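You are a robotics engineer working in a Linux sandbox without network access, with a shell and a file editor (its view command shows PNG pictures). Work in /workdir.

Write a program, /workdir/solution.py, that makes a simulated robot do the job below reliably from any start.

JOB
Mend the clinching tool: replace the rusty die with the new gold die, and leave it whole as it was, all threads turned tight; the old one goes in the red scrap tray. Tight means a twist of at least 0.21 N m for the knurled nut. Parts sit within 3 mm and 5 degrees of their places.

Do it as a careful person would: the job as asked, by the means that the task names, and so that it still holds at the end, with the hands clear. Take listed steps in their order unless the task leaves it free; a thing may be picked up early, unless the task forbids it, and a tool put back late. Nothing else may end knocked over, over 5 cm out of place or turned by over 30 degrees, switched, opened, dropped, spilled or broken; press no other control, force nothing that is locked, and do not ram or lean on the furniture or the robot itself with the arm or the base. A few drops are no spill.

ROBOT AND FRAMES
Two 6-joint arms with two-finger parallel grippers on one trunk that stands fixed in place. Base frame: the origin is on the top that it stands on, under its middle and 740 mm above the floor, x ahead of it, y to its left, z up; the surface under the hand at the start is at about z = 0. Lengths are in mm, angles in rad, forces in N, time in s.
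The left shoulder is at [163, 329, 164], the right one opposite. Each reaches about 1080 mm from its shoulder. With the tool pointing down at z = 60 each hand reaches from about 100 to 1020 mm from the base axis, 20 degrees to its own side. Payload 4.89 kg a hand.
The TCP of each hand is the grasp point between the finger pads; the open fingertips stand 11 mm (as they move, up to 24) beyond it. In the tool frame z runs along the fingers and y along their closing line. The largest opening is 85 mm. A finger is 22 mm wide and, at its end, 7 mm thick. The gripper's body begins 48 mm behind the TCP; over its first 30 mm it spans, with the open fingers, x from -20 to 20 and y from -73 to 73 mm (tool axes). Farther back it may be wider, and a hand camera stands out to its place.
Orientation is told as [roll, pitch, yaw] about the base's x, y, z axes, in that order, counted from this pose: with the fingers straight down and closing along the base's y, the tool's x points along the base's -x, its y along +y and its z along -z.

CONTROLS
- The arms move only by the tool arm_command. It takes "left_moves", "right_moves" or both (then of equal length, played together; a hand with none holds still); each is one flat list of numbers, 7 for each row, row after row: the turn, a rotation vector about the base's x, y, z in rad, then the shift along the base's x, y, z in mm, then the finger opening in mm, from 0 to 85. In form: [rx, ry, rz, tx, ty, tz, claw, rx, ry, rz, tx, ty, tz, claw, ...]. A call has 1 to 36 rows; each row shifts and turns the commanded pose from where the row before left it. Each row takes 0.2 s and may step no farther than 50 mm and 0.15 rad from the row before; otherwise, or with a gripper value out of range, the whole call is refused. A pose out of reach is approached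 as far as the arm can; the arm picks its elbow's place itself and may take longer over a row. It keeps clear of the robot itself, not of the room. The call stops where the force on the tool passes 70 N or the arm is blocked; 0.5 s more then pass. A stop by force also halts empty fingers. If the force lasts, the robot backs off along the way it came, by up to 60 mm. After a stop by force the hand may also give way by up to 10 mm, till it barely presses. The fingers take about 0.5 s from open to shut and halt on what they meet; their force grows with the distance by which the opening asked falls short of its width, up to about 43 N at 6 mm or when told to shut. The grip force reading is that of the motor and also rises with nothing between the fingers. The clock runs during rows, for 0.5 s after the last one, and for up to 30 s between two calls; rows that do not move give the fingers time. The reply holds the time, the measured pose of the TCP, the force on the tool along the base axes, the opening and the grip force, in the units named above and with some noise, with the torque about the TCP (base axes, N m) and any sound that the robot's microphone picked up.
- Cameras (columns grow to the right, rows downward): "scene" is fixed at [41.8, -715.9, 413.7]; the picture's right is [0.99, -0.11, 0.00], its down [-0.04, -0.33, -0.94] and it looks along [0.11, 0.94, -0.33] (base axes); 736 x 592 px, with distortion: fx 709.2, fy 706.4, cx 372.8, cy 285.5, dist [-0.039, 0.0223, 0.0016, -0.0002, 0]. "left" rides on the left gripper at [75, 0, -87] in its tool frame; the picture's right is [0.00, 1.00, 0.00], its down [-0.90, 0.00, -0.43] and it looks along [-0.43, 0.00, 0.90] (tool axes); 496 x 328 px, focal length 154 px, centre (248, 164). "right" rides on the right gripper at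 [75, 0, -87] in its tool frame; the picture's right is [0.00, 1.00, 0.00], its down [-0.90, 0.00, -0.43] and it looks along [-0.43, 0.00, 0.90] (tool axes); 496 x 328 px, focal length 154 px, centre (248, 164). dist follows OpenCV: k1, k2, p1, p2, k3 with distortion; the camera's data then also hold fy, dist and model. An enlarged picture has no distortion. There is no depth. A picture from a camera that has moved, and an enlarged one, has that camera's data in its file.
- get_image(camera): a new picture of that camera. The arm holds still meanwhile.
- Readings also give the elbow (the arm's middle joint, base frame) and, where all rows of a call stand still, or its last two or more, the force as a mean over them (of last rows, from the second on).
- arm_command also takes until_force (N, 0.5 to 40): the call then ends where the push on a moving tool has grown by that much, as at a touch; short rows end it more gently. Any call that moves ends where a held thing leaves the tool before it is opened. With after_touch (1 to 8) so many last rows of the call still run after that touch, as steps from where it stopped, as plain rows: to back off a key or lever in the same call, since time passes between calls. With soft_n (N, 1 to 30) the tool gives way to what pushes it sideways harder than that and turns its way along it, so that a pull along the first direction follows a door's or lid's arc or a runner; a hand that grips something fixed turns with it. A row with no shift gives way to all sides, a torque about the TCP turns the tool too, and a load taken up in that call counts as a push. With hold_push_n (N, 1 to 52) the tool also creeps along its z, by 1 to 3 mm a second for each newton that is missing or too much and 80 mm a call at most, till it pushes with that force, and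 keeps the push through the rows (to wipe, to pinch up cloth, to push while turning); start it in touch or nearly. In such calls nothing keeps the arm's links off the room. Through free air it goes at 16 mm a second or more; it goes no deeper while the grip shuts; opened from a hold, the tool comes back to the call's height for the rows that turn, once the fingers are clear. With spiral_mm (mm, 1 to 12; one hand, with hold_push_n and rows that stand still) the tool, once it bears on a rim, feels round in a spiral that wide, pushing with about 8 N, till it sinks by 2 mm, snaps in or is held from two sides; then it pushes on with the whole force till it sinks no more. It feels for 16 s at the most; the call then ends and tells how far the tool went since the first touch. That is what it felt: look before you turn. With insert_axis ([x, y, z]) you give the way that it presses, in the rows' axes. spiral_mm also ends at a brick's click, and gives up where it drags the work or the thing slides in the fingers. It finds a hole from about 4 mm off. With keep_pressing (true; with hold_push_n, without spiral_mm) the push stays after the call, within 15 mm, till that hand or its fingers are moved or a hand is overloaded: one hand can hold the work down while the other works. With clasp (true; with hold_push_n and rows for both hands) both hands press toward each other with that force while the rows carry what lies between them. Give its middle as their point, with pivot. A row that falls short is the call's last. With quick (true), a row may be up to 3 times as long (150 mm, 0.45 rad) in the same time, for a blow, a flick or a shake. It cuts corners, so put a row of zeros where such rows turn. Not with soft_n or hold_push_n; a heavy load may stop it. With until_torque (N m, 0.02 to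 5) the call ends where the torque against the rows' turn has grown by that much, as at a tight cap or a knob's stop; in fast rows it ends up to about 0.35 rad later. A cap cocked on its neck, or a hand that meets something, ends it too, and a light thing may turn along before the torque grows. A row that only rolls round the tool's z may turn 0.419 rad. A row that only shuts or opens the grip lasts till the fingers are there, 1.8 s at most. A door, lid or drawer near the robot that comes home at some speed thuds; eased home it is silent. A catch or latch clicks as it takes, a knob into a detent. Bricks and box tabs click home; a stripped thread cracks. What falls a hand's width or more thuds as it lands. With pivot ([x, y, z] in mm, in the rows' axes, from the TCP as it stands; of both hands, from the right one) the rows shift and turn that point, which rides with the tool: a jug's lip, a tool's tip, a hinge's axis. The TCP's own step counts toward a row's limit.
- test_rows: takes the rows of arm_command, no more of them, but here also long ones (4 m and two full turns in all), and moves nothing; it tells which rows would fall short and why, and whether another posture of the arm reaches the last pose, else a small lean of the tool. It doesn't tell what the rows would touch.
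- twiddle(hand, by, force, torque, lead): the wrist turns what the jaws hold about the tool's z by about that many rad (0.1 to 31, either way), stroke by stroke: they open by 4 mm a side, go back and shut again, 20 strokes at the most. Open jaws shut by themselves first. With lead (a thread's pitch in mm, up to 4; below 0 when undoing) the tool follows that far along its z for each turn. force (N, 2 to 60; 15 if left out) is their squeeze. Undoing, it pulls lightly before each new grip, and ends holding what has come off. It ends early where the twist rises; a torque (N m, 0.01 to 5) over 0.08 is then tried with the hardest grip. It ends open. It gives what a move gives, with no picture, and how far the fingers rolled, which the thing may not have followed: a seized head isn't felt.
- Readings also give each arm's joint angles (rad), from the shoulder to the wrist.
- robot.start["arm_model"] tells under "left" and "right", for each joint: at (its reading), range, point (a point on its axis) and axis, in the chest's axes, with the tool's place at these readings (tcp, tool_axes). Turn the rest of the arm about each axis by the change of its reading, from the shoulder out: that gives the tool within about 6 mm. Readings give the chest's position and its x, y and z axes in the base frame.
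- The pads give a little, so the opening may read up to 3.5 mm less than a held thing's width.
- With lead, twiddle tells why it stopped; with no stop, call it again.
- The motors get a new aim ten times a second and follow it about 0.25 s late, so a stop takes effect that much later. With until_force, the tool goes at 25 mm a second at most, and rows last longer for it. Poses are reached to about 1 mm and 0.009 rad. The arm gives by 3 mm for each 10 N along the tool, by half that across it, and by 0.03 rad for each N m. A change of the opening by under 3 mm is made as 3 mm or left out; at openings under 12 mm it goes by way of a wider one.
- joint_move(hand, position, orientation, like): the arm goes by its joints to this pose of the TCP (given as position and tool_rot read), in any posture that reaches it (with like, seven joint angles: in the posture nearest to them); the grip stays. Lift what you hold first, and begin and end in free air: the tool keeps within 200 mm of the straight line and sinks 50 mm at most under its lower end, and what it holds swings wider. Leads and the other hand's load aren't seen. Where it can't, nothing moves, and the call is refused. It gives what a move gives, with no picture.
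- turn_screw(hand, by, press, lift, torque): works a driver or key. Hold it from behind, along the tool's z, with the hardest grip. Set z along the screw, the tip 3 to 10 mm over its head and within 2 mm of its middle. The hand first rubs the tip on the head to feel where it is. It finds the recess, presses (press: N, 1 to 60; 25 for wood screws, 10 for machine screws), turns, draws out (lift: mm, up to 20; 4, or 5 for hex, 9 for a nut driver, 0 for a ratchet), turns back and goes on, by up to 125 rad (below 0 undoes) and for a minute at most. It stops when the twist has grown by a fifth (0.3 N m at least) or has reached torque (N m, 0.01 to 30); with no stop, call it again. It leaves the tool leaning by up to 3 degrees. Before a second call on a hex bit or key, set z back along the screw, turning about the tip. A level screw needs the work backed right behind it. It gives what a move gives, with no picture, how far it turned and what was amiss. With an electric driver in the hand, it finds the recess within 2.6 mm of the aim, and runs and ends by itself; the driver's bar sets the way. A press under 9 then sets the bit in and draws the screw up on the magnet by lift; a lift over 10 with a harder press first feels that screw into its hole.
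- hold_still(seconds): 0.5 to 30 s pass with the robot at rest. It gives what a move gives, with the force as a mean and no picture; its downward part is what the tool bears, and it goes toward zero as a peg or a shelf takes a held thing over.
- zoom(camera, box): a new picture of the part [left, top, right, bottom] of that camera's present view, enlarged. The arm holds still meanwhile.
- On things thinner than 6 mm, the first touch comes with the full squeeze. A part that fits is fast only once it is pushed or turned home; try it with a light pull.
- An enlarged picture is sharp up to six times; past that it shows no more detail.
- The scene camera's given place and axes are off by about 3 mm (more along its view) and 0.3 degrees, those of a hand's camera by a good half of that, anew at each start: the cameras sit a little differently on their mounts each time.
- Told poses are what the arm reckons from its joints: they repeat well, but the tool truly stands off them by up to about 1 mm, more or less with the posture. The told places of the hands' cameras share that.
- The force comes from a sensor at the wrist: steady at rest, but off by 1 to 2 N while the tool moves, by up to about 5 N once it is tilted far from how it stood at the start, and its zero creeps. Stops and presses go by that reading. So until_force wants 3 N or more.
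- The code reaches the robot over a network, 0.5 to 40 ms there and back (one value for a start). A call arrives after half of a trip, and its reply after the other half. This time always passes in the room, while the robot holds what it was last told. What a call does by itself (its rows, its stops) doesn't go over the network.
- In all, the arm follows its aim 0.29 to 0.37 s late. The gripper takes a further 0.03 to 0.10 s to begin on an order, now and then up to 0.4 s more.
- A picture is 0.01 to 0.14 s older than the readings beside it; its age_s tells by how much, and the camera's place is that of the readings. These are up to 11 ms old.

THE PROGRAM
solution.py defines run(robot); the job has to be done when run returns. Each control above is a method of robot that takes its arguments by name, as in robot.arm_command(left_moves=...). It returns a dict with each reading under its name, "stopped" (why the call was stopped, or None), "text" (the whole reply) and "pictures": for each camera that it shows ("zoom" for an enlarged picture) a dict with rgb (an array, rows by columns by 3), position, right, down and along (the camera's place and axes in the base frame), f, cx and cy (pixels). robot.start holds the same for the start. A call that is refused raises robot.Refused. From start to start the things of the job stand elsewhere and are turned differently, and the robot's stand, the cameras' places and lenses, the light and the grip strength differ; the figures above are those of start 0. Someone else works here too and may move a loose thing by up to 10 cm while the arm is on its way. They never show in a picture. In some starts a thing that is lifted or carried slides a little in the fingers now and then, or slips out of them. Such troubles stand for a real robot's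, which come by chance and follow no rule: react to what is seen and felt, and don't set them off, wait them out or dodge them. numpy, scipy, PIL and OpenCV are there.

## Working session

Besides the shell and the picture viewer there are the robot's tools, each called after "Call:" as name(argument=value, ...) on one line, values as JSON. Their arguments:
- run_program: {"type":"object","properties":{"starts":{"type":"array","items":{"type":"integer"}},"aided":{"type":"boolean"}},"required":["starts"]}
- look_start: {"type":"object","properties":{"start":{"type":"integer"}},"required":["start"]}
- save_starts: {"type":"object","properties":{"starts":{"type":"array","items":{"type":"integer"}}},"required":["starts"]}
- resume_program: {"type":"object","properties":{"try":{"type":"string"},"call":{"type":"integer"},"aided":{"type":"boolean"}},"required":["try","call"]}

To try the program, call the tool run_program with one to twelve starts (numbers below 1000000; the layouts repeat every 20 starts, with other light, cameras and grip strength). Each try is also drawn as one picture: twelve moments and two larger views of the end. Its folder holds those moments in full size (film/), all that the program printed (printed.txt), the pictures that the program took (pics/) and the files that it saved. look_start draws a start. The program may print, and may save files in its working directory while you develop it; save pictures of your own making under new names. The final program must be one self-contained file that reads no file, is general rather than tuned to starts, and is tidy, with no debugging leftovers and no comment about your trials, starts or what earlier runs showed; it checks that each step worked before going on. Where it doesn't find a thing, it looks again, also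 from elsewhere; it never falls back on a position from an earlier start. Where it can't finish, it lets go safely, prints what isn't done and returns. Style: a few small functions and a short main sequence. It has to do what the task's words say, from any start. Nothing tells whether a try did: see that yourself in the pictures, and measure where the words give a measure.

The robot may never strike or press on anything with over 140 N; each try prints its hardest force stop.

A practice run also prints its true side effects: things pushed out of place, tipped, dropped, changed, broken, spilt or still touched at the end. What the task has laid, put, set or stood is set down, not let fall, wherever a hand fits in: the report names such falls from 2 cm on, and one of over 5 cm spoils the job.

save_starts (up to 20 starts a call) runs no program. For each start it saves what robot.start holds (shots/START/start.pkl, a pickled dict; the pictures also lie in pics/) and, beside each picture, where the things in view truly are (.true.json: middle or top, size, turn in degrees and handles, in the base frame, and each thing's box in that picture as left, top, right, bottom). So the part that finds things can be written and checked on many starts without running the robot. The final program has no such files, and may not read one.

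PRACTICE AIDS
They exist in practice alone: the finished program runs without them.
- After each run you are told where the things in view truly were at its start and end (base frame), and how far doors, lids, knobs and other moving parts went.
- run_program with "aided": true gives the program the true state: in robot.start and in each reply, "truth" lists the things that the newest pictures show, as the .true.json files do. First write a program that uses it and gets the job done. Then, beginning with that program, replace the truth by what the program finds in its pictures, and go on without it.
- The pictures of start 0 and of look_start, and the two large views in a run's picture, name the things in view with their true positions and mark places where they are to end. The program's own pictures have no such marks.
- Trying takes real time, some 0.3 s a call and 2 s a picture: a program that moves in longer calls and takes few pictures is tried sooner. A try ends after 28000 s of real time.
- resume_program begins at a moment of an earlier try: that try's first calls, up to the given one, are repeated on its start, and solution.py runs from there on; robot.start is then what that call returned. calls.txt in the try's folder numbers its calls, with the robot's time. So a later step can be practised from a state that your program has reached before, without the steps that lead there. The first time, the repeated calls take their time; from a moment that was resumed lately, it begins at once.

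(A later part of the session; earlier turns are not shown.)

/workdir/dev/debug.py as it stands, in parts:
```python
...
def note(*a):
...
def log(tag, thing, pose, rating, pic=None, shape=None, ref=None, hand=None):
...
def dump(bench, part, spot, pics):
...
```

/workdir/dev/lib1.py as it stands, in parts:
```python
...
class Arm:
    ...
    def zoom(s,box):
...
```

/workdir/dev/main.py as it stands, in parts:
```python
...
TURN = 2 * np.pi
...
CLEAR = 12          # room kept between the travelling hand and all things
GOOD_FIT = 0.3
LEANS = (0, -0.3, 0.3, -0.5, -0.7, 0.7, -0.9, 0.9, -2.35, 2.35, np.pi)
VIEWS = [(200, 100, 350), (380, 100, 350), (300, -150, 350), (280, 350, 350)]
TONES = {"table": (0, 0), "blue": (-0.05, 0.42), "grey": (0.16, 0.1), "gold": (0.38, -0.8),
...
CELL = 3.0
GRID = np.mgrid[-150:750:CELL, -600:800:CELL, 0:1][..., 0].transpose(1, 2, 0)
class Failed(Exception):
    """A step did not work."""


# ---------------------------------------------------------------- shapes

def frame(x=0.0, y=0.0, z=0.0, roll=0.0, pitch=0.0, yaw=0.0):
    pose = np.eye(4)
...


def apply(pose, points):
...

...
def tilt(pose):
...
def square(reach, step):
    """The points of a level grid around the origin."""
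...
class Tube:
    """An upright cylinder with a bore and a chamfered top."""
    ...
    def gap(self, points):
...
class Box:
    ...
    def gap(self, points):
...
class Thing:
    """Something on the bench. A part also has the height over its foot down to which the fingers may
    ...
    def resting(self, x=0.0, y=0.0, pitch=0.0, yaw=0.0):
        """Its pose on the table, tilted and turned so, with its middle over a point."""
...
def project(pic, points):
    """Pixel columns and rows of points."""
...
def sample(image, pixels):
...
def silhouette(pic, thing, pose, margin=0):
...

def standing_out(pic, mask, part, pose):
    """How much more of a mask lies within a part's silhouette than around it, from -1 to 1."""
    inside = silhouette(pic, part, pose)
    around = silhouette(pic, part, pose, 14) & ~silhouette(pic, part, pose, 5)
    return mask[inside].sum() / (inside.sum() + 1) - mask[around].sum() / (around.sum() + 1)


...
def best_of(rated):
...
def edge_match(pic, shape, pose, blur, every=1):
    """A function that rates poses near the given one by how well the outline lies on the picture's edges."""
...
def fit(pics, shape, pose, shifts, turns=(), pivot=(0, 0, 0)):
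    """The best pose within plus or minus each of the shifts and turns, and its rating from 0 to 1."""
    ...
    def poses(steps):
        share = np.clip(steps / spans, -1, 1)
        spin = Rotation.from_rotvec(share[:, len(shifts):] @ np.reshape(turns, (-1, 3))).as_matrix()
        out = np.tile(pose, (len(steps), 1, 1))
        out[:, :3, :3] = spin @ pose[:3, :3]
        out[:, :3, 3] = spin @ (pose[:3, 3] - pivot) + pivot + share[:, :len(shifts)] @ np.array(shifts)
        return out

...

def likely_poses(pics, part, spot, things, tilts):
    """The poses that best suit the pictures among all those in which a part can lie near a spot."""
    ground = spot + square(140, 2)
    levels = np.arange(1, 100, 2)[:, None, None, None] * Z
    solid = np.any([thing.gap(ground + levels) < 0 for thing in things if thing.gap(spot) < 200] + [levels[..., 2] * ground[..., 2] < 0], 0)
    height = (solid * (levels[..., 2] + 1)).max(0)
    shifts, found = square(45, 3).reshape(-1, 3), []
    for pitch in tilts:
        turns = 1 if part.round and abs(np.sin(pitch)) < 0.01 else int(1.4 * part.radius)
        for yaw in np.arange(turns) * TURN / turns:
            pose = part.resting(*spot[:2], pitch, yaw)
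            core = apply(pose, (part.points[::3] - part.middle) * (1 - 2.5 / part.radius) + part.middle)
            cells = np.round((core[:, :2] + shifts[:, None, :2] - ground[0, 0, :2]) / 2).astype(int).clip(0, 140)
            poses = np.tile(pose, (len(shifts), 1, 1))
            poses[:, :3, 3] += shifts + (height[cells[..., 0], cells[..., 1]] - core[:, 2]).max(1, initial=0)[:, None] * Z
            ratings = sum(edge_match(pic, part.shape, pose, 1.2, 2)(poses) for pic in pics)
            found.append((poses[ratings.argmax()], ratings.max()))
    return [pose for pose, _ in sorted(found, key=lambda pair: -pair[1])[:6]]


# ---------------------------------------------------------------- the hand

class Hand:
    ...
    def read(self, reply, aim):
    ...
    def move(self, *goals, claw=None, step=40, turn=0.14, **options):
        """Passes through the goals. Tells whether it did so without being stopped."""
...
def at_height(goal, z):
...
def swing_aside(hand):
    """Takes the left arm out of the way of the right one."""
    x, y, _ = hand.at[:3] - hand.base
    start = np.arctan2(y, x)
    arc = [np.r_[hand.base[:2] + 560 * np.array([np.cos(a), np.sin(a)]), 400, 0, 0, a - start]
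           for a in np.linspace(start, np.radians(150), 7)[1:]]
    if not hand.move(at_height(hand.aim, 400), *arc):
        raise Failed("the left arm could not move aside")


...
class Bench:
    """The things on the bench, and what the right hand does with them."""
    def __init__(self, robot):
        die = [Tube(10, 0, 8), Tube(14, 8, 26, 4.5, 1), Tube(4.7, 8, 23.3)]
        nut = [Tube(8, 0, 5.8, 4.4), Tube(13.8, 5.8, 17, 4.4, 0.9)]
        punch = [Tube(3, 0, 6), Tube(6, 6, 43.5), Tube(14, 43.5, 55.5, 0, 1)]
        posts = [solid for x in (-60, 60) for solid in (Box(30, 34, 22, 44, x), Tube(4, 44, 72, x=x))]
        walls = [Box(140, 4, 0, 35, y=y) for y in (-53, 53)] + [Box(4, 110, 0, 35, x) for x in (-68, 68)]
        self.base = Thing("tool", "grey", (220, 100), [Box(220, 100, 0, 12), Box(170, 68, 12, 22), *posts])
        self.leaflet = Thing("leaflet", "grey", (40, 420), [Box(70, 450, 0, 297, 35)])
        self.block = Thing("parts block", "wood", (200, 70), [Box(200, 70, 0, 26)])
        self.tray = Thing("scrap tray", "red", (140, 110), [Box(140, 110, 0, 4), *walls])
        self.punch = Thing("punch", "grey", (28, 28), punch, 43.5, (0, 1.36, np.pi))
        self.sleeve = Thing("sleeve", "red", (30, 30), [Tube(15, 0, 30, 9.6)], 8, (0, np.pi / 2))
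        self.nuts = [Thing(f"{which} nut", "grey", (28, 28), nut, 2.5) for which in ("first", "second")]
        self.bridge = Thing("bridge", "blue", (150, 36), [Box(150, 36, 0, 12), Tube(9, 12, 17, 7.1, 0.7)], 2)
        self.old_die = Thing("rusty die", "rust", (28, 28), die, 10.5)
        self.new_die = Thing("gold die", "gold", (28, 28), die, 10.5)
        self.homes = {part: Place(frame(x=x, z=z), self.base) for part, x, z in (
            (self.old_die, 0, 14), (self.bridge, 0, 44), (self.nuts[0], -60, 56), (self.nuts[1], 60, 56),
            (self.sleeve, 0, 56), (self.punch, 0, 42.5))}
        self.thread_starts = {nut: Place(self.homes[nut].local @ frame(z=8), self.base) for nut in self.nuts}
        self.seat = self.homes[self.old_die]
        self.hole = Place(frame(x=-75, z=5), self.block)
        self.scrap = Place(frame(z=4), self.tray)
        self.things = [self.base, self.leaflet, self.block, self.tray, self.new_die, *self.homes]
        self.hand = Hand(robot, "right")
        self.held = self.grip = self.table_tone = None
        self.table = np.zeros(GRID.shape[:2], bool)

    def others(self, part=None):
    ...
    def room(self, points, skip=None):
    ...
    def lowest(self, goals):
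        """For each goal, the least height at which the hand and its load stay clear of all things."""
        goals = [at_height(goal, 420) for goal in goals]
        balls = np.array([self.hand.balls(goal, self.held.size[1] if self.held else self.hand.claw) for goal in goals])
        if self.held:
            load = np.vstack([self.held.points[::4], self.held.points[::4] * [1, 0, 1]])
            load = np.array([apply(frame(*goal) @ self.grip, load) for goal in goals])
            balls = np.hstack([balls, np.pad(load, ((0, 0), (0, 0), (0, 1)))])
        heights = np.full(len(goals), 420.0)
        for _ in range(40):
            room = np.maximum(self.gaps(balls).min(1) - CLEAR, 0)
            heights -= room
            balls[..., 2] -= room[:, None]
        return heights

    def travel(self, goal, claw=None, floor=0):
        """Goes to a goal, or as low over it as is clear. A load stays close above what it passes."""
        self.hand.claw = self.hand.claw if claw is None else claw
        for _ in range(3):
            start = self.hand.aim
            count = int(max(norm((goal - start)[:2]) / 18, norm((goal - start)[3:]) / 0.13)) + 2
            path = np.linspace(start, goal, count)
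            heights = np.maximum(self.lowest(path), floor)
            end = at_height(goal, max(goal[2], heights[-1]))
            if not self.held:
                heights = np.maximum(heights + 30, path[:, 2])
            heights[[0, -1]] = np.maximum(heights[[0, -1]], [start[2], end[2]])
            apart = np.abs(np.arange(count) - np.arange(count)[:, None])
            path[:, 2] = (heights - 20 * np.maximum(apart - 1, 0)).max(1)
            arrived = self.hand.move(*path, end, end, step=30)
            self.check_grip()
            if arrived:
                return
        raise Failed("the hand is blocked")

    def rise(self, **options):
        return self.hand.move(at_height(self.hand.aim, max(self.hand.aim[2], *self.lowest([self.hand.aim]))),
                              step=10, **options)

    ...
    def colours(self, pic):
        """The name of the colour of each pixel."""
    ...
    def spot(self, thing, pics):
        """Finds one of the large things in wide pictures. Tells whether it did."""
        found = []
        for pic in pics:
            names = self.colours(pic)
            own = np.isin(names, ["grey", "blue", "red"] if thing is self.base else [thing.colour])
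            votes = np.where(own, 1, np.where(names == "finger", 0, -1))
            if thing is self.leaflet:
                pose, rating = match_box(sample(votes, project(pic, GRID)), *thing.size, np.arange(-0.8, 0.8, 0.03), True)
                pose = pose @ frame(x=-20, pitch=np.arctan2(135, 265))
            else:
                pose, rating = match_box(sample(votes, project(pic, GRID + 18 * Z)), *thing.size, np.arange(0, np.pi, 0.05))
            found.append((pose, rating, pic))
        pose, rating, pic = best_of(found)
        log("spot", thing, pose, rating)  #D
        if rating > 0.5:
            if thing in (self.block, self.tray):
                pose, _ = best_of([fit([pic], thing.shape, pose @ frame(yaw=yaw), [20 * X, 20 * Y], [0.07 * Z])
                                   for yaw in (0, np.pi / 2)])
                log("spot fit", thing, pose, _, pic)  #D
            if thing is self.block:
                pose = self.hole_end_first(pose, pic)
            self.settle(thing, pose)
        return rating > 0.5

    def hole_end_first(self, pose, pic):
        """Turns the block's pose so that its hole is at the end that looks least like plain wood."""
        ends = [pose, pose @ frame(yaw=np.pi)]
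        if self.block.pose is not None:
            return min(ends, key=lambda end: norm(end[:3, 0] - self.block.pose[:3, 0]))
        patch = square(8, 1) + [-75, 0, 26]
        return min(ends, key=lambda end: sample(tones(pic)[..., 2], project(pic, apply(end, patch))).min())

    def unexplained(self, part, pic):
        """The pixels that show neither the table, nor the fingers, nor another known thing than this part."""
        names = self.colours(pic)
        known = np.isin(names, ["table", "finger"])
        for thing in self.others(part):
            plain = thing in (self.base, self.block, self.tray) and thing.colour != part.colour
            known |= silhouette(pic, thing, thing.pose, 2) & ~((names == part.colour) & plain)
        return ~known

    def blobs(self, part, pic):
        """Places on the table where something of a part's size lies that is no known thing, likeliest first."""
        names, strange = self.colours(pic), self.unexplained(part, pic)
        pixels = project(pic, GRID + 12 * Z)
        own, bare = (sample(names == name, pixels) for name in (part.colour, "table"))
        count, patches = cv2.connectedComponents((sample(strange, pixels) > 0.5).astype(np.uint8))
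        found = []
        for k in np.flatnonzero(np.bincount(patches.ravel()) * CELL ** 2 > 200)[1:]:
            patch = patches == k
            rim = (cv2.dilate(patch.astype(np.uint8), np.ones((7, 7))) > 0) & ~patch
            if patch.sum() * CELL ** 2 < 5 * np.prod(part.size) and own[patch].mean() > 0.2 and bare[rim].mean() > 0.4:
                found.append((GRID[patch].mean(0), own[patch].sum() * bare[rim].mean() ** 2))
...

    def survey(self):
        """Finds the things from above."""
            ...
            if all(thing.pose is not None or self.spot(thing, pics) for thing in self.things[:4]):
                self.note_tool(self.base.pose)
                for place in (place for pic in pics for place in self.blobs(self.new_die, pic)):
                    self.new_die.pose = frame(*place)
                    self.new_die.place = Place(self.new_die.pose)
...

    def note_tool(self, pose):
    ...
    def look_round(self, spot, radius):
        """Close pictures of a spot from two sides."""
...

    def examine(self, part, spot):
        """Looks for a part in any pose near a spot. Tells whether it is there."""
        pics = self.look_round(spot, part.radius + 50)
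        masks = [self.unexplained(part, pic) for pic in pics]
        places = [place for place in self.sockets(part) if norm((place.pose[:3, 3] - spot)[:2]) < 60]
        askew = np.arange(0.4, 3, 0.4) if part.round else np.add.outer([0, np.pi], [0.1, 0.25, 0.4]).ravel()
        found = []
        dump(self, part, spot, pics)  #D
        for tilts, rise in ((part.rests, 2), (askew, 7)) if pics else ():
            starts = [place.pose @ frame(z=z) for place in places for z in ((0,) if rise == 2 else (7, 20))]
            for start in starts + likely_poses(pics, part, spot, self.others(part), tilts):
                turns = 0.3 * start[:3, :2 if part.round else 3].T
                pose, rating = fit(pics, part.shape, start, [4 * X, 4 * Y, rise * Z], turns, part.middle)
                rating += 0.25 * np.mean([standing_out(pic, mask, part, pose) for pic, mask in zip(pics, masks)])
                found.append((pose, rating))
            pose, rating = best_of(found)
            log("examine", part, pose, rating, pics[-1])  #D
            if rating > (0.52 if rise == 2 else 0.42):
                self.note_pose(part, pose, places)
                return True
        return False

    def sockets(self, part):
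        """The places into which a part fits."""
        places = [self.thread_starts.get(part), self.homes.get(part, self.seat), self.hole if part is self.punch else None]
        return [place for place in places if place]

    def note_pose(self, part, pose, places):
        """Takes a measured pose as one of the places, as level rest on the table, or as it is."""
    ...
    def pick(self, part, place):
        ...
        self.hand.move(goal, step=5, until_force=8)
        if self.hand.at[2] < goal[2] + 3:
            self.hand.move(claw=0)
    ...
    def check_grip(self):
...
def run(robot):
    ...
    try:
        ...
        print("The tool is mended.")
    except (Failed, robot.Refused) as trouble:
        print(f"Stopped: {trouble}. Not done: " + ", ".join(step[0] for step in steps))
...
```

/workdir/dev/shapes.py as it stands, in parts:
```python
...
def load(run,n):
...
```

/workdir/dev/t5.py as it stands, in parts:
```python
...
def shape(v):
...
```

View /workdir/pics/m.png

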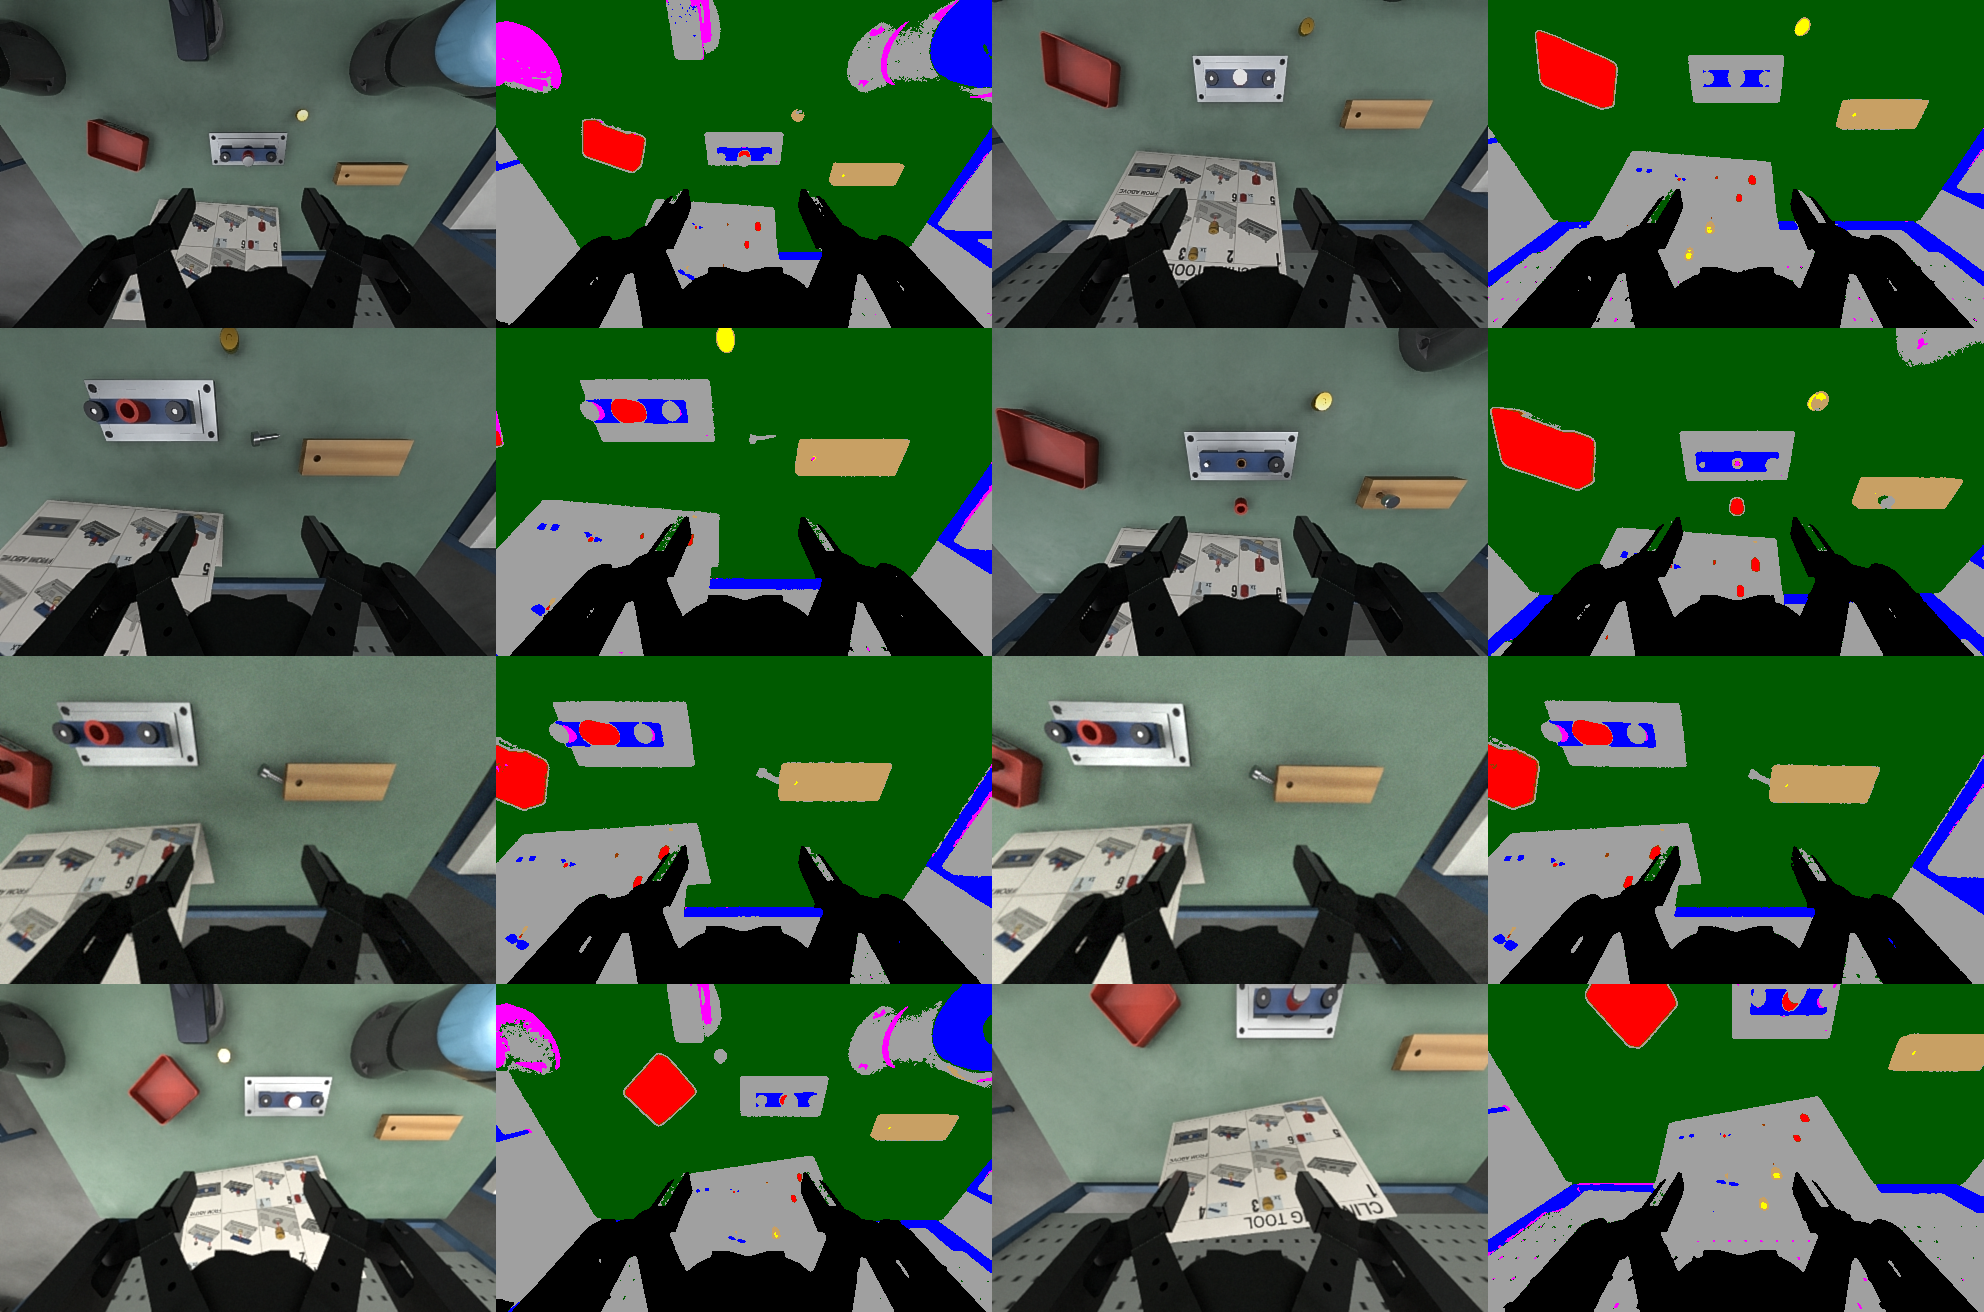

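```bash
cd /workdir/dev; cp main.py main_v3.py; python3 - <<'E'
s=open('main.py').read()
def rep(a,b,n=1):
    global s
    assert s.count(a)==n,(s.count(a),a)
    s=s.replace(a,b)
# left arm
rep('''hand.base[:2] + 560 * np.array([np.cos(a), np.sin(a)]), 400, 0, 0, a - start]
           for a in np.linspace(start, np.radians(150), 7)[1:]]''','''hand.base[:2] + 440 * np.array([np.cos(a), np.sin(a)]), 400, 0, 0, a - start]
           for a in np.linspace(start, np.radians(150), 7)]''')
# models
rep('''[Box(220, 100, 0, 12), Box(170, 68, 12, 22), *posts])''','''[Box(220, 100, 0, 12), Tube(34, 12, 22, 10.5), *posts])''')
rep('''        posts = [solid for x in (-60, 60) for solid in (Box(30, 34, 22, 44, x), Tube(4, 44, 72, x=x))]''',
'''        posts = [solid for x in (-60, 60)
                 for solid in (Box(68, 68, 12, 22, 0.85 * x), Box(30, 34, 22, 44, x), Tube(4, 44, 72, x=x))]''')
rep('''        self.block = Thing("parts''','''        self.wall = Thing("pegboard", "grey", (100, 1600), [Box(100, 1600, 0, 900, 50)])
        self.block = Thing("parts''')
rep('''self.tray, self.new_die, *self.homes]''','''self.tray, self.new_die, self.wall, *self.homes]''')
rep('''nut", "grey", (28, 28), nut, 2.5)''','''nut", "black", (28, 28), nut, 2.5)''')
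rep('''            own = np.isin(names, ["grey", "blue", "red"] if thing is self.base else [thing.colour])''',
'''            own = np.isin(names, ["grey", "black", "blue", "red"] if thing is self.base else [thing.colour])''')
# block
rep('''            if thing is self.block:
                pose = self.hole_end_first(pose, pic)
''','''            if thing is self.block and apply(inv(pose), self.base.pose[:3, 3])[0] > 0:
                pose = pose @ frame(yaw=np.pi)      # its hole is at the end towards the tool
''')
a=s.index('    def hole_end_first'); b=s.index('    def survey')
s=s[:a]+'''    def unexplained(self, part, pic):
        """The colours of the pixels, with all that shows another known thing than this part counted as table."""
        names = self.colours(pic)
        for thing in self.others(part):
            plain = thing in (self.base, self.block, self.tray, self.bridge) and thing.colour != part.colour
            names[silhouette(pic, thing, thing.pose, 2) & ~np.isin(names, ["finger"] + [part.colour] * plain)] = "table"
        return names

    def blobs(self, part, pic):
        """Places amid the table where something of a part's size lies that is no known thing, likeliest first."""
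        names, pixels = self.unexplained(part, pic), project(pic, GRID + 12 * Z)
        own, bare = (sample(names == name, pixels) for name in (part.colour, "table"))
        patches = cv2.connectedComponents(np.pad(bare < 0.5, 1, constant_values=True).astype(np.uint8))[1][1:-1, 1:-1]
        areas = np.bincount(patches.ravel()) * CELL ** 2
        found = [(GRID[patches == k].mean(0), (own[patches == k] + 0.2).sum())
                 for k in range(2, len(areas)) if 200 < areas[k] < 5 * np.prod(part.size)]
        note("blobs", part.name, [(p[:2].round(), round(float(r))) for p, r in found])  #D
        return [place for place, _ in sorted(found, key=lambda pair: -pair[1])]

'''+s[b:]
rep('''                self.note_tool(self.base.pose)
''','''                self.note_tool(self.base.pose)
                self.wall.pose = frame(x=GRID[self.table.sum(1) > 20, 0, 0].max() - 10)
''')
# travel
a=s.index('        for _ in range(3):\n            start = self.hand.aim'); b=s.index('    def rise')
s=s[:a]+'''        start = self.hand.aim
        count = int(max(norm((goal - start)[:2]) / 18, norm((goal - start)[3:], 1) / 0.13)) + 2
        path = np.linspace(start, goal, count)
        heights = np.maximum(self.lowest(path), floor)
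        if heights[1:].max() >= CEILING:
            raise Failed("the way is not clear")
        end = at_height(goal, max(goal[2], heights[-1]))
        if not self.held:
            heights = np.maximum(heights + 30, path[:, 2])
        heights[[0, -1]] = np.maximum(heights[[0, -1]], [start[2], end[2]])
        apart = np.abs(np.arange(count) - np.arange(count)[:, None])
        path[:, 2] = (heights - 20 * np.maximum(apart - 1, 0)).max(1)
        arrived = self.hand.move(*path, end, end, step=30)
        self.check_grip()
        if not arrived:
            raise Blocked("the hand met something on its way")

'''+s[b:]
rep('goals = [at_height(goal, 420) for goal in goals]','goals = [at_height(goal, CEILING) for goal in goals]')
rep('np.full(len(goals), 420.0)','np.full(len(goals), CEILING)')
rep('GOOD_FIT = 0.3\n','CEILING = 450.0     # and the height that it stays under\nGOOD_FIT = 0.3\n')
rep('''    """A step did not work."""
''','''    """A step did not work."""


class Blocked(Exception):
    """Something unknown is in the way, so that trying again is not safe."""
''')
rep('except (Failed, robot.Refused) as trouble','except (Failed, Blocked, robot.Refused) as trouble')
rep('if self.hand.at[2] < goal[2] + 3:','if self.hand.at[2] < goal[2] + 6:')
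open('main.py','w').write(s)
E
cat > t11.py <<'E'
# blobs on all wide pictures of a run, with the poses of the next dump
import main as M, pickle, sys, json, glob, numpy as np, os
from main import *
from PIL import Image
np.set_printoptions(precision=0,suppress=True)
N={'bridge': 'guide bridge', 'sleeve': 'red spring sleeve', 'first nut': 'knurled nut', 'second nut': 'knurled nut'}
class R: pass
r=R(); r.start=pickle.load(open('/workdir/shots/0/start.pkl','rb'))
for run in sys.argv[1:]:
    b=Bench(r); d='/workdir/runs/'+run
    calls=[int(l.split()[0]) for l in open(d+'/calls.txt') if l.split()[-1]=='zoom']
    fs=sorted(glob.glob(f'{d}/pics/*zoom.json'),key=lambda f:int(f.split('/')[-1].split('_')[0]))
    E=sorted(glob.glob(d+'/e*.pkl')); k=0; seen=set()
    for c,f in zip(calls,fs):
        j=json.load(open(f))
        if not(j['f']<160 and j['position'][2]>300): continue
        p=dict(j,rgb=np.array(Image.open(f[:-4]+'png').convert('RGB'))); k+=1
        p={a:np.array(v) if isinstance(v,list) else v for a,v in p.items()}
        b.table |= sample(b.colours(p) == "table", project(p, GRID)) > 0.5
        if k==2: b.wall.pose = frame(x=GRID[b.table.sum(1) > 20, 0, 0].max() - 10); print(run,'wall',b.wall.pose[0,3])
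        nx=[e for e in E if int(e[-8:-4])>=c]
        if k<=2 or not nx: continue
        e=pickle.load(open(nx[0],'rb'))
        for t in b.things:
            if t is not b.wall: t.pose=e['poses'][t.name]
        part=[t for t in b.things if t.name==e['name']][0]
        out=[]; M.note=lambda *a: out.append(a[2])
        b.blobs(part,p)
        tr=[t['centre'] for t in e['truth'] if t['name']==N.get(part.name,part.name)]
        key=(part.name,str(tr),tuple(np.round(p['position'],-2)))
        if key in seen: continue
        seen.add(key)
        print(' ',c,part.name,[(*map(int,a),r_) for a,r_ in out[0]],'true',[tuple(map(int,t)) for t in tr])
E
python3 t11.py 017_start41 017_start47 017_start49 017_start52 017_start55 017_start56 017_start57 017_start58 015_start35 015_start29
```

```text
017_start41 wall 737.0
  197 rusty die [(342, -191, 83)] true [(338, -190, 18)]
  220 gold die [(365, 68, 72)] true [(361, 66, 14)]
  278 bridge [(201, -52, 720)] true [(199, -51, 9)]
  292 bridge [(198, -47, 714)] true [(196, -49, 9)]
  309 bridge [(198, -48, 724)] true [(196, -49, 9)]
017_start47 wall 704.0
  40 punch [(263, 293, 74), (394, -186, 31)] true [(260, 288, 10)]
  211 second nut [] true [(230, 210, 72), (345, 151, 9)]
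  283 bridge [(78, 149, 695)] true [(77, 150, 9)]
  424 first nut [] true [(344, 73, 9), (454, -2909, -726)]
  433 first nut [] true [(344, 73, 9), (454, -2909, -726)]
  436 first nut [] true [(344, 73, 9), (454, -2909, -726)]
  449 first nut [] true [(344, 73, 9), (454, -2909, -726)]
017_start49 wall 695.0
  27 punch [(268, 233, 54)] true [(257, 218, 19)]
  266 rusty die [] true []
  275 rusty die [] true []
  278 rusty die [] true []
  281 rusty die [] true []
  352 rusty die [] true []
017_start52 wall 647.0
  45 sleeve [(-7, 198, 133)] true [(-8, 198, 14)]
017_start55 wall 695.0
  8 punch [(140, -184, 24), (208, -314, 78), (229, -217, 23)] true [(302, 344, 28)]
  29 punch [(301, 344, 102)] true [(302, 344, 28)]
  60 punch [(94, 197, 88)] true [(94, 191, 10)]
  116 sleeve [(148, 104, 134)] true [(146, 104, 14)]
  226 first nut [(206, 222, 27)] true [(230, 160, 65), (230, 40, 65)]
  280 first nut [(204, 239, 13)] true [(230, 160, 65), (230, 40, 65)]
  428 rusty die [(224, -43, 75)] true []
017_start56 wall 647.0
  45 sleeve [(253, 161, 102)] true [(254, 163, 15)]
  58 sleeve [(316, 93, 111)] true [(317, 96, 15)]
  213 bridge [(136, 14, 774)] true [(137, 14, 16)]
  227 bridge [(133, 6, 734)] true [(135, 6, 9)]
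  267 rusty die [(180, 154, 82)] true [(181, 151, 34)]
  276 rusty die [(182, 152, 63)] true [(181, 151, 34)]
  279 rusty die [(172, 153, 82)] true [(181, 151, 34)]
  282 rusty die [(176, 166, 75)] true [(181, 151, 34)]
  306 rusty die [(181, 150, 81)] true [(181, 151, 34)]
017_start57 wall 737.0
  27 punch [(325, 299, 60)] true [(323, 303, 10)]
  156 first nut [] true [(280, 160, 65), (-34, -124, 14)]
  206 first nut [] true [(280, 160, 65), (-34, -124, 14)]
  254 first nut [(409, 25, 31)] true [(280, 160, 65), (407, 24, 14)]
  299 first nut [(409, 28, 68)] true [(280, 160, 65), (407, 24, 14)]
  475 second nut [] true [(280, 160, 72), (165, 100, 9)]
017_start58 wall 737.0
  182 bridge [(170, 33, 692)] true [(168, 33, 9)]
  429 punch [(350, 254, 87)] true [(349, 255, 10)]
015_start35 wall 698.0
  8 punch [(143, -183, 23), (202, -328, 28)] true [(310, 248, 10)]
  28 punch [(310, 252, 88)] true [(310, 248, 10)]
015_start29 wall 698.0
  244 gold die [(178, 280, 49)] true [(176, 283, 14)]
  306 bridge [(135, 173, 113)] true [(100, 121, 9)]
  508 sleeve [(10, 149, 105)] true [(10, 151, 15)]
```

```bash
cd /workdir/dev; python3 - <<'E'
s=open('main.py').read()
def rep(a,b,n=1):
    global s
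    assert s.count(a)==n,(s.count(a),a)
    s=s.replace(a,b)
a=s.index('def likely_poses'); b=s.index('# ---------------------------------------------------------------- the hand')
s=s[:a]+'''def likely_poses(pics, masks, part, spot, things, tilts):
    """The poses that best suit the pictures and their masks among all in which a part can lie near a spot."""
    ground = spot + square(140, 2)
    height = np.zeros(ground.shape[:2])
    for z in range(1, 100, 2):
        for thing in things:
            height[thing.gap(ground + z * Z) < 0] = z + 1
    shifts, found = square(45, 3).reshape(-1, 3), []
    for pitch in tilts:
        turns = 1 if part.round and abs(np.sin(pitch)) < 0.01 else int(1.4 * part.radius)
        for yaw in np.arange(turns) * TURN / turns:
            pose = part.resting(*spot[:2], pitch, yaw)
            core = apply(pose, (part.points[::3] - part.middle) * (1 - 2.5 / part.radius) + part.middle)
            cells = np.round((core[:, :2] + shifts[:, None, :2] - ground[0, 0, :2]) / 2).astype(int).clip(0, 140)
            moves = shifts + (height[cells[..., 0], cells[..., 1]] - core[:, 2]).max(1, initial=0)[:, None] * Z
            poses = np.tile(pose, (len(moves), 1, 1))
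            poses[:, :3, 3] += moves
            ratings = sum(edge_match(pic, part.shape, pose, 1.2, 2)(poses)
                          + 0.3 * sample(mask, project(pic, core[::3] + moves[:, None])).mean(1)
                          for pic, mask in zip(pics, masks))
            found.append((poses[ratings.argmax()], ratings.max()))
    return [pose for pose, _ in sorted(found, key=lambda pair: -pair[1])[:6]]


'''+s[b:]
rep('''        masks = [self.unexplained(part, pic) for pic in pics]
''','''        masks = [~np.isin(self.unexplained(part, pic), ["table", "finger"]) * np.float32(1) for pic in pics]
        near = [thing for thing in self.others(part) if thing.gap(spot) < 200]
''')
rep('likely_poses(pics, part, spot, self.others(part), tilts)','likely_poses(pics, masks, part, spot, near, tilts)')
rep('''                rating += 0.25 * np.mean([standing_out(pic, mask, part, pose) for pic, mask in zip(pics, masks)])
                found.append((pose, rating))
''','''                rating += 0.25 * np.mean([standing_out(pic, mask, part, pose) for pic, mask in zip(pics, masks)])
                found.append((pose, rating))
''')
open('main.py','w').write(s)
E
cat > t7.py <<'E'
# offline re-run of examine on dumps: t7.py part-of-2
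import main as M, pickle, sys, numpy as np, time, glob, os
from main import *
cv2.setNumThreads(1)
np.set_printoptions(precision=0,suppress=True)
M.note=lambda *a,**k:None; M.dump=M.note
N={'bridge': 'guide bridge', 'sleeve': 'red spring sleeve', 'first nut': 'knurled nut', 'second nut': 'knurled nut'}
class R: pass
r=R(); r.start=pickle.load(open('/workdir/shots/0/start.pkl','rb'))
if sys.argv[1] in '01':
    fs=[]; seen=set()
    for f in sorted(glob.glob(f'/workdir/runs/{sys.argv[2]}_*/e*.pkl')):
        e=pickle.load(open(f,'rb')); k=(f[:26],e['name'],tuple(np.round(e['spot'][:2]/25)))
        if e['pics'] and k not in seen and f[24:26] not in ('20','40','32'): fs.append(f); seen.add(k)
    fs=fs[int(sys.argv[1])::2]
else: fs=sys.argv[1:]
for f in fs:
    e=pickle.load(open(f,'rb')); b=Bench(r)
    for t in b.things: t.pose=e['poses'].get(t.name)
    part=[t for t in b.things if t.name==e['name']][0]
    if e.get('tone') is not None: b.table_tone=e['tone']
    else: b.colours(pickle.load(open(sorted(glob.glob(os.path.dirname(f)+'/o*.pkl'))[0],'rb'))['pic'])
    b.look_round=lambda *a:e['pics']
    out=[]
    M.log=lambda tag,th,pose,rating,*a,**k: out.append((pose,rating))
    t=time.time(); ok=b.examine(part,e['spot'])
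    pose,rating=out[-1]; mid=apply(pose,part.middle)
    so=np.mean([standing_out(p,~np.isin(b.unexplained(part,p),['table','finger']),part,pose) for p in e['pics']])
    own=[round(float((b.colours(p)[silhouette(p,part,pose)]==part.colour).mean()),2) for p in e['pics']]
    pen=b.room(apply(pose,part.points),part).min()
    tr=sorted([(np.array(t['centre']),t['tilt']) for t in e['truth'] if t['name']==N.get(part.name,part.name) and 'centre' in t],key=lambda c:norm(c[0][:2]-mid[:2]))[:1]
    d=norm((tr[0][0]-mid)[:2]) if tr else 999
    print(f[14:17]+f[23:-4],part.name[:9],'OK ' if ok else 'no ',f'pass{len(out)} r {rating:.2f} so {so:.2f} own {own} pen {pen:.0f} at {mid} tilt {np.degrees(tilt(pose)):.0f}', f'| d {d:.0f} tilt {tr[0][1]}' if d<60 else '| absent',f'{time.time()-t:.0f}s',flush=True)
E
export OMP_NUM_THREADS=1 OPENBLAS_NUM_THREADS=1; (timeout 560 python3 t7.py 0 '01[57]' > /tmp/a0.txt 2>&1 &  timeout 560 python3 t7.py 1 '01[57]' > /tmp/a1.txt 2>&1; wait); sort /tmp/a0.txt /tmp/a1.txt | sed -E 's/ +/ /g' > /tmp/a.txt; grep -v absent /tmp/a.txt; grep -c absent /tmp/a.txt;  grep absent /tmp/a.txt | sort -k7,7 | awk '{for(i=1;i<NF;i++) if($i=="r" && $(i+1)>0.36) print}'
```

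```text
01520/e0127 punch OK pass1 r 0.53 so 0.07 own [0.85, 0.49] pen -5 at [180. 200. 70.] tilt 1 | d 0 tilt 0 5s
01520/e0903 punch no pass2 r 0.34 so 0.08 own [0.07, 0.37] pen -3 at [179. 199. 69.] tilt 1 | d 2 tilt 0 17s
01529/e0254 gold die OK pass1 r 0.65 so 0.94 own [0.66, 0.72] pen 27 at [176. 283. 14.] tilt 90 | d 0 tilt 90 4s
01529/e0316 bridge OK pass1 r 0.75 so 0.73 own [0.93, 0.86] pen 3 at [100. 121. 8.] tilt 179 | d 0 tilt 180 13s
01529/e0532 sleeve OK pass1 r 0.99 so 1.00 own [0.79, 0.75] pen 155 at [ 11. 151. 16.] tilt 0 | d 1 tilt 0 3s
01535/e0038 punch OK pass1 r 0.53 so 0.67 own [0.73, 0.66] pen 11 at [310. 248. 11.] tilt 78 | d 1 tilt 78 4s
01535/e0083 punch no pass2 r 0.37 so 0.15 own [0.16, 0.24] pen 13 at [279. 229. 24.] tilt 49 | d 37 tilt 78 15s
01740/e0126 punch OK pass1 r 0.54 so 0.00 own [0.85, 0.75] pen -5 at [180. 200. 71.] tilt 0 | d 0 tilt 0 5s
01741/e0203 rusty die OK pass1 r 0.62 so 0.83 own [0.86, 0.81] pen 0 at [ 340. -192. 18.] tilt 90 | d 2 tilt 90 3s
01741/e0226 gold die OK pass1 r 0.65 so 0.91 own [0.72, 0.73] pen 15 at [362. 66. 15.] tilt 73 | d 1 tilt 72 4s
01741/e0284 bridge OK pass1 r 0.88 so 0.97 own [0.9, 0.9] pen 12 at [201. -52. 9.] tilt 0 | d 2 tilt 0 12s
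01747/e0046 punch OK pass1 r 0.59 so 0.58 own [0.65, 0.48] pen 0 at [261. 287. 11.] tilt 79 | d 1 tilt 78 4s
01747/e0249 second nu OK pass1 r 0.59 so 0.48 own [0.4, 0.55] pen 0 at [230. 209. 72.] tilt 1 | d 1 tilt 0 3s
01747/e0289 bridge OK pass1 r 0.87 so 0.98 own [0.89, 0.9] pen 5 at [ 78. 149. 8.] tilt 2 | d 1 tilt 0 13s
01749/e0033 punch OK pass2 r 0.58 so 0.43 own [0.63, 0.72] pen 4 at [258. 217. 19.] tilt 100 | d 1 tilt 100 15s
01752/e0051 sleeve OK pass1 r 0.92 so 1.00 own [0.95, 0.94] pen 117 at [ -8. 197. 14.] tilt 90 | d 1 tilt 90 3s
01755/e0035 punch OK pass1 r 0.80 so 0.83 own [0.85, 0.8] pen 7 at [301. 344. 27.] tilt 180 | d 1 tilt 180 4s
01755/e0066 punch OK pass1 r 0.54 so 0.57 own [0.67, 0.46] pen 41 at [ 93. 190. 10.] tilt 79 | d 1 tilt 78 4s
01755/e0122 sleeve OK pass1 r 0.89 so 1.00 own [0.95, 0.95] pen 4 at [146. 104. 14.] tilt 90 | d 1 tilt 90 3s
01756/e0051 sleeve OK pass1 r 0.95 so 1.00 own [0.8, 0.76] pen 8 at [254. 163. 15.] tilt 0 | d 0 tilt 0 3s
01756/e0064 sleeve OK pass1 r 0.95 so 1.00 own [0.81, 0.78] pen 12 at [317. 95. 15.] tilt 0 | d 1 tilt 0 3s
01756/e0219 bridge OK pass1 r 0.75 so 0.96 own [0.92, 0.88] pen 0 at [138. 15. 11.] tilt 163 | d 1 tilt 27 13s
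01756/e0233 bridge OK pass1 r 0.88 so 0.96 own [0.89, 0.89] pen 5 at [135. 6. 9.] tilt 0 | d 0 tilt 0 12s
01756/e0295 rusty die OK pass1 r 0.59 so 0.85 own [0.82, 0.94] pen -5 at [180. 153. 25.] tilt 23 | d 2 tilt 55 4s
01756/e0312 rusty die OK pass1 r 0.58 so 0.82 own [0.84, 0.81] pen 0 at [181. 149. 35.] tilt 73 | d 2 tilt 55 4s
01757/e0063 punch OK pass1 r 0.56 so 0.50 own [0.39, 0.61] pen 49 at [323. 303. 11.] tilt 78 | d 0 tilt 78 4s
01757/e0218 first nut OK pass1 r 0.82 so 0.93 own [0.73, 0.77] pen 251 at [ -34. -125. 15.] tilt 91 | d 1 tilt 90 2s
01757/e0305 first nut OK pass1 r 0.82 so 0.93 own [0.72, 0.68] pen 52 at [407. 24. 15.] tilt 91 | d 0 tilt 90 3s
01758/e0188 bridge OK pass1 r 0.85 so 0.98 own [0.89, 0.89] pen 33 at [169. 34. 9.] tilt 2 | d 1 tilt 0 13s
01758/e0463 punch OK pass2 r 0.49 so 0.54 own [0.41, 0.58] pen -0 at [349. 256. 11.] tilt 79 | d 1 tilt 78 14s
46
01757/e0508 second nu no pass2 r 0.37 so -0.00 own [0.0, 0.0] pen -2 at [ 324. -242. 38.] tilt 61 | absent 8s
01750/e0236 first nut no pass2 r 0.39 so 0.00 own [0.0, 0.0] pen -2 at [ 278. -260. 14.] tilt 96 | absent 8s
01750/e0420 first nut no pass2 r 0.39 so -0.02 own [0.0, 0.0] pen -2 at [ 308. -266. 29.] tilt 80 | absent 8s
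01757/e0203 first nut no pass2 r 0.39 so -0.01 own [0.0, 0.03] pen -5 at [253. 64. 27.] tilt 90 | absent 9s
01749/e0306 rusty die no pass2 r 0.40 so 0.00 own [0.0, 0.0] pen -4 at [200. 36. 32.] tilt 92 | absent 11s
01757/e0292 first nut no pass2 r 0.40 so -0.01 own [0.0, 0.0] pen -2 at [ 335. -251. 14.] tilt 97 | absent 8s
01749/e0272 rusty die no pass2 r 0.41 so 0.00 own [0.0, 0.0] pen -4 at [201. -7. 18.] tilt 68 | absent 10s
01756/e0289 rusty die no pass2 r 0.41 so 0.00 own [0.0, 0.0] pen 0 at [145. 66. 36.] tilt 88 | absent 9s
01749/e0288 rusty die OK pass2 r 0.43 so 0.00 own [0.0, 0.0] pen -0 at [200. 42. 36.] tilt 90 | absent 10s
01750/e0269 first nut OK pass2 r 0.43 so -0.00 own [0.0, 0.0] pen -1 at [ 292. -240. 18.] tilt 95 | absent 8s
01750/e0306 first nut OK pass2 r 0.44 so 0.00 own [0.0, 0.0] pen -2 at [ 270. -181. 35.] tilt 75 | absent 9s
01749/e0322 rusty die OK pass2 r 0.45 so 0.00 own [0.0, 0.0] pen -5 at [230. 94. 32.] tilt 154 | absent 11s
01749/e0358 rusty die OK pass2 r 0.45 so 0.00 own [0.0, 0.0] pen -5 at [232. 95. 32.] tilt 155 | absent 12s
01757/e0190 first nut OK pass2 r 0.46 so 0.13 own [0.02, 0.28] pen 2 at [249. 87. 60.] tilt 78 | absent 11s
01750/e0382 first nut OK pass2 r 0.48 so 0.01 own [0.0, 0.0] pen -2 at [ 288. -216. 14.] tilt 101 | absent 8s
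01747/e0442 first nut OK pass2 r 0.50 so 0.00 own [0.0, 0.0] pen -2 at [ 374. -163. 16.] tilt 79 | absent 9s
01755/e0270 first nut OK pass1 r 0.52 so 0.71 own [0.73, 0.78] pen 3 at [205. 225. 14.] tilt 89 | absent 3s
01757/e0168 first nut OK pass2 r 0.53 so -0.01 own [0.0, 0.0] pen -4 at [232. 72. 20.] tilt 82 | absent 9s
01755/e0434 rusty die OK pass1 r 0.58 so 0.91 own [0.77, 0.81] pen 1 at [221. -47. 13.] tilt 98 | absent 3s
01755/e0448 rusty die OK pass1 r 0.66 so 0.97 own [0.8, 0.81] pen 6 at [199. -51. 13.] tilt 93 | absent 4s
01755/e0292 first nut OK pass1 r 0.71 so 0.79 own [0.3, 0.25] pen 13 at [204. 237. 9.] tilt 18 | absent 4s
01520/e0242 punch no pass2 r 0.40 so 0.56 own [0.72, 0.71] pen 47 at [ 43. -25. 28.] tilt 163 | absent 15s
01740/e1160 punch no pass2 r 0.38 so 0.42 own [0.83] pen 6 at [ 75. -53. 8.] tilt 75 | absent 8s
```

```bash
cd /workdir/dev; python3 - <<'E'
s=open('main.py').read()
def rep(a,b,n=1):
    global s
    assert s.count(a)==n,(s.count(a),a)
    s=s.replace(a,b)
a=s.index('    def examine'); b=s.index('    def sockets')
s=s[:a]+'''    def examine(self, part, spot):
        """Looks for a part near a spot, at level rest or else askew. Tells whether it is there."""
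        pics = self.look_round(spot, part.radius + 50)
        masks = [~np.isin(self.unexplained(part, pic), ["table", "finger"]) * np.float32(1) for pic in pics]
        own = [self.colours(pic) == part.colour for pic in pics]
        near = [thing for thing in self.others(part) if thing.gap(spot) < 200]
        places = [place for place in self.sockets(part) if norm((place.pose[:3, 3] - spot)[:2]) < 60]
        askew = np.arange(0.4, 3, 0.4) if part.round else np.add.outer([0, np.pi], [0.15, 0.3, 0.45]).ravel()
        pose, rating = None, 0.45
        dump(self, part, spot, pics)  #D
        for tilts, heights, rise in ((part.rests, [0], 2), (askew, [7, 20], 7)) if len(pics) == 2 else ():
            starts = [place.pose @ frame(z=z) for place in places for z in heights]
            for start in starts + likely_poses(pics, masks, part, spot, near, tilts):
                turns = 0.3 * start[:3, :2 if part.round else 3].T
                found, edges = fit(pics, part.shape, start, [4 * X, 4 * Y, rise * Z], turns, part.middle)
                if np.mean([share(mask, silhouette(pic, part, found)) for pic, mask in zip(pics, own)]) > 0.22:
                    bonus = np.mean([standing_out(pic, mask, part, found) for pic, mask in zip(pics, masks)])
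                    pose, rating = best_of([(pose, rating), (found, edges + 0.25 * bonus)])
            if pose is not None and rating > 0.52 and np.abs(tilt(pose) - part.rests).min() < 0.06:
                break
        note("examined", part.name, spot) if pose is None else log("examine", part, pose, rating, pics[-1])  #D
        if pose is not None:
            self.note_pose(part, pose, places)
        return pose is not None

'''+s[b:]
rep('''    return mask[inside].sum() / (inside.sum() + 1) - mask[around].sum() / (around.sum() + 1)
''','''    return share(mask, inside) - share(mask, around)
''')
rep('''def standing_out(pic''','''def share(mask, region):
    return mask[region].sum() / (region.sum() + 1)


def standing_out(pic''')
rep('''        share = np.clip(steps / spans, -1, 1)
        spin = Rotation.from_rotvec(share[:, len(shifts):] @ np.reshape(turns, (-1, 3))).as_matrix()''','''        parts = np.clip(steps / spans, -1, 1)
        spin = Rotation.from_rotvec(parts[:, len(shifts):] @ np.reshape(turns, (-1, 3))).as_matrix()''')
rep("pivot + share[:, :len(shifts)]","pivot + parts[:, :len(shifts)]")
rep("(280, 350, 350)]","(280, 350, 350), (130, -180, 350), (130, 240, 350)]")
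open('main.py','w').write(s)
t=open('t7.py').read()
t=t.replace("    pose,rating=out[-1];","    if not out: print(f[14:17]+f[23:-4],part.name[:9],'no'); continue\n    pose,rating=out[-1];")
open('t7.py','w').write(t)
E
export OMP_NUM_THREADS=1 OPENBLAS_NUM_THREADS=1; R=/workdir/runs
(python3 t7.py $R/017_start56/e0219.pkl $R/017_start56/e0295.pkl $R/017_start56/e0312.pkl $R/017_start55/e0270.pkl $R/017_start55/e0434.pkl $R/017_start55/e0292.pkl $R/017_start41/e0226.pkl >/tmp/a0.txt 2>&1 & python3 t7.py $R/017_start57/e0190.pkl $R/017_start57/e0168.pkl $R/017_start49/e0033.pkl $R/017_start58/e0463.pkl $R/015_start20/e0127.pkl $R/015_start20/e0242.pkl $R/017_start47/e0249.pkl $R/017_start57/e0063.pkl $R/015_start35/e0038.pkl > /tmp/a1.txt 2>&1; wait); cat /tmp/a0.txt /tmp/a1.txt | sed -E 's/ +/ /g'; cd ..; awk -F'[[s]' '$2>=330' runs/017_start55/log.txt | grep -v "done up\|undone\|kept\|lifted" | sed -E 's/ +/ /g; s/\[ /[/g; s/array//g' | cut -c1-170 | grep -A12 -E "DROP (rusty|first)" | head -50
```

```text
01756/e0219 bridge OK pass1 r 0.79 so 0.95 own [0.91, 0.87] pen 1 at [137. 13. 16.] tilt 17 | d 1 tilt 27 28s
01756/e0295 rusty die OK pass1 r 0.70 so 0.87 own [0.79, 0.95] pen -1 at [181. 151. 32.] tilt 44 | d 0 tilt 55 9s
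01756/e0312 rusty die OK pass1 r 0.71 so 0.84 own [0.84, 0.83] pen 1 at [181. 151. 35.] tilt 61 | d 0 tilt 55 8s
01755/e0270 first nut OK pass1 r 0.52 so 0.71 own [0.73, 0.78] pen 3 at [205. 225. 14.] tilt 89 | absent 3s
01755/e0434 rusty die OK pass1 r 0.62 so 0.91 own [0.77, 0.83] pen 1 at [221. -47. 14.] tilt 97 | absent 8s
01755/e0292 first nut OK pass1 r 0.73 so 0.84 own [0.17, 0.38] pen 17 at [203. 242. 9.] tilt 24 | absent 8s
01741/e0226 gold die OK pass1 r 0.66 so 0.90 own [0.72, 0.72] pen 15 at [362. 66. 14.] tilt 72 | d 1 tilt 72 8s
01757/e0190 first nut no
01757/e0168 first nut no
01749/e0033 punch OK pass1 r 0.58 so 0.43 own [0.63, 0.72] pen 4 at [258. 217. 19.] tilt 100 | d 1 tilt 100 12s
01758/e0463 punch OK pass1 r 0.49 so 0.54 own [0.41, 0.58] pen -0 at [349. 256. 11.] tilt 79 | d 1 tilt 78 11s
01520/e0127 punch OK pass1 r 0.53 so 0.07 own [0.85, 0.49] pen -5 at [180. 200. 70.] tilt 1 | d 0 tilt 0 4s
01520/e0242 punch no
01747/e0249 second nu OK pass1 r 0.59 so 0.48 own [0.4, 0.55] pen 0 at [230. 209. 72.] tilt 1 | d 1 tilt 0 3s
01757/e0063 punch OK pass1 r 0.56 so 0.50 own [0.39, 0.61] pen 49 at [323. 303. 11.] tilt 78 | d 0 tilt 78 3s
01535/e0038 punch OK pass1 r 0.53 so 0.67 own [0.73, 0.66] pen 11 at [310. 248. 11.] tilt 78 | d 1 tilt 78 3s
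[586s #423] DROP rusty die row 11 at [200.8 -110.2 83.8]
[588s #425] TROUBLE the rusty die slipped
[593s #428] blobs rusty die [(([223., -43.]), 42)]
[604s #434] examine rusty die [209. -51.7 14.5] yaw -161.6 tilt 98 r 0.58 
[618s #439] TROUBLE the rusty die or its place is out of reach
[620s #442] blobs rusty die [(([200., -51.]), 46)]
[631s #448] examine rusty die [187.3 -56.4 14.8] yaw -153.7 tilt 95 r 0.64 
[639s #455] pick rusty die lean 0.7 at [212.12 -46. 68.18 -0. 0.87 0.41]
[639s #456] measure rusty die [187.7 -57.2 14. ] yaw 21.1 tilt 90 r 0.43 d [0.38 -0.78 0. ] rot [0. -0. 0.05]
[642s #458] gripped at [211.1 -45.1 38.3] yaw 0.46 off [-0.8 0.1 12.2] w 42.4 F [0.1 1.3 0.1] T 0.12 STOP
[644s #460] TROUBLE the fingers did not get the rusty die
[647s #463] blobs rusty die [(([201., -50.]), 52)]
[658s #469] examine rusty die [187.5 -56.6 14. ] yaw -153.3 tilt 92 r 0.68 
```

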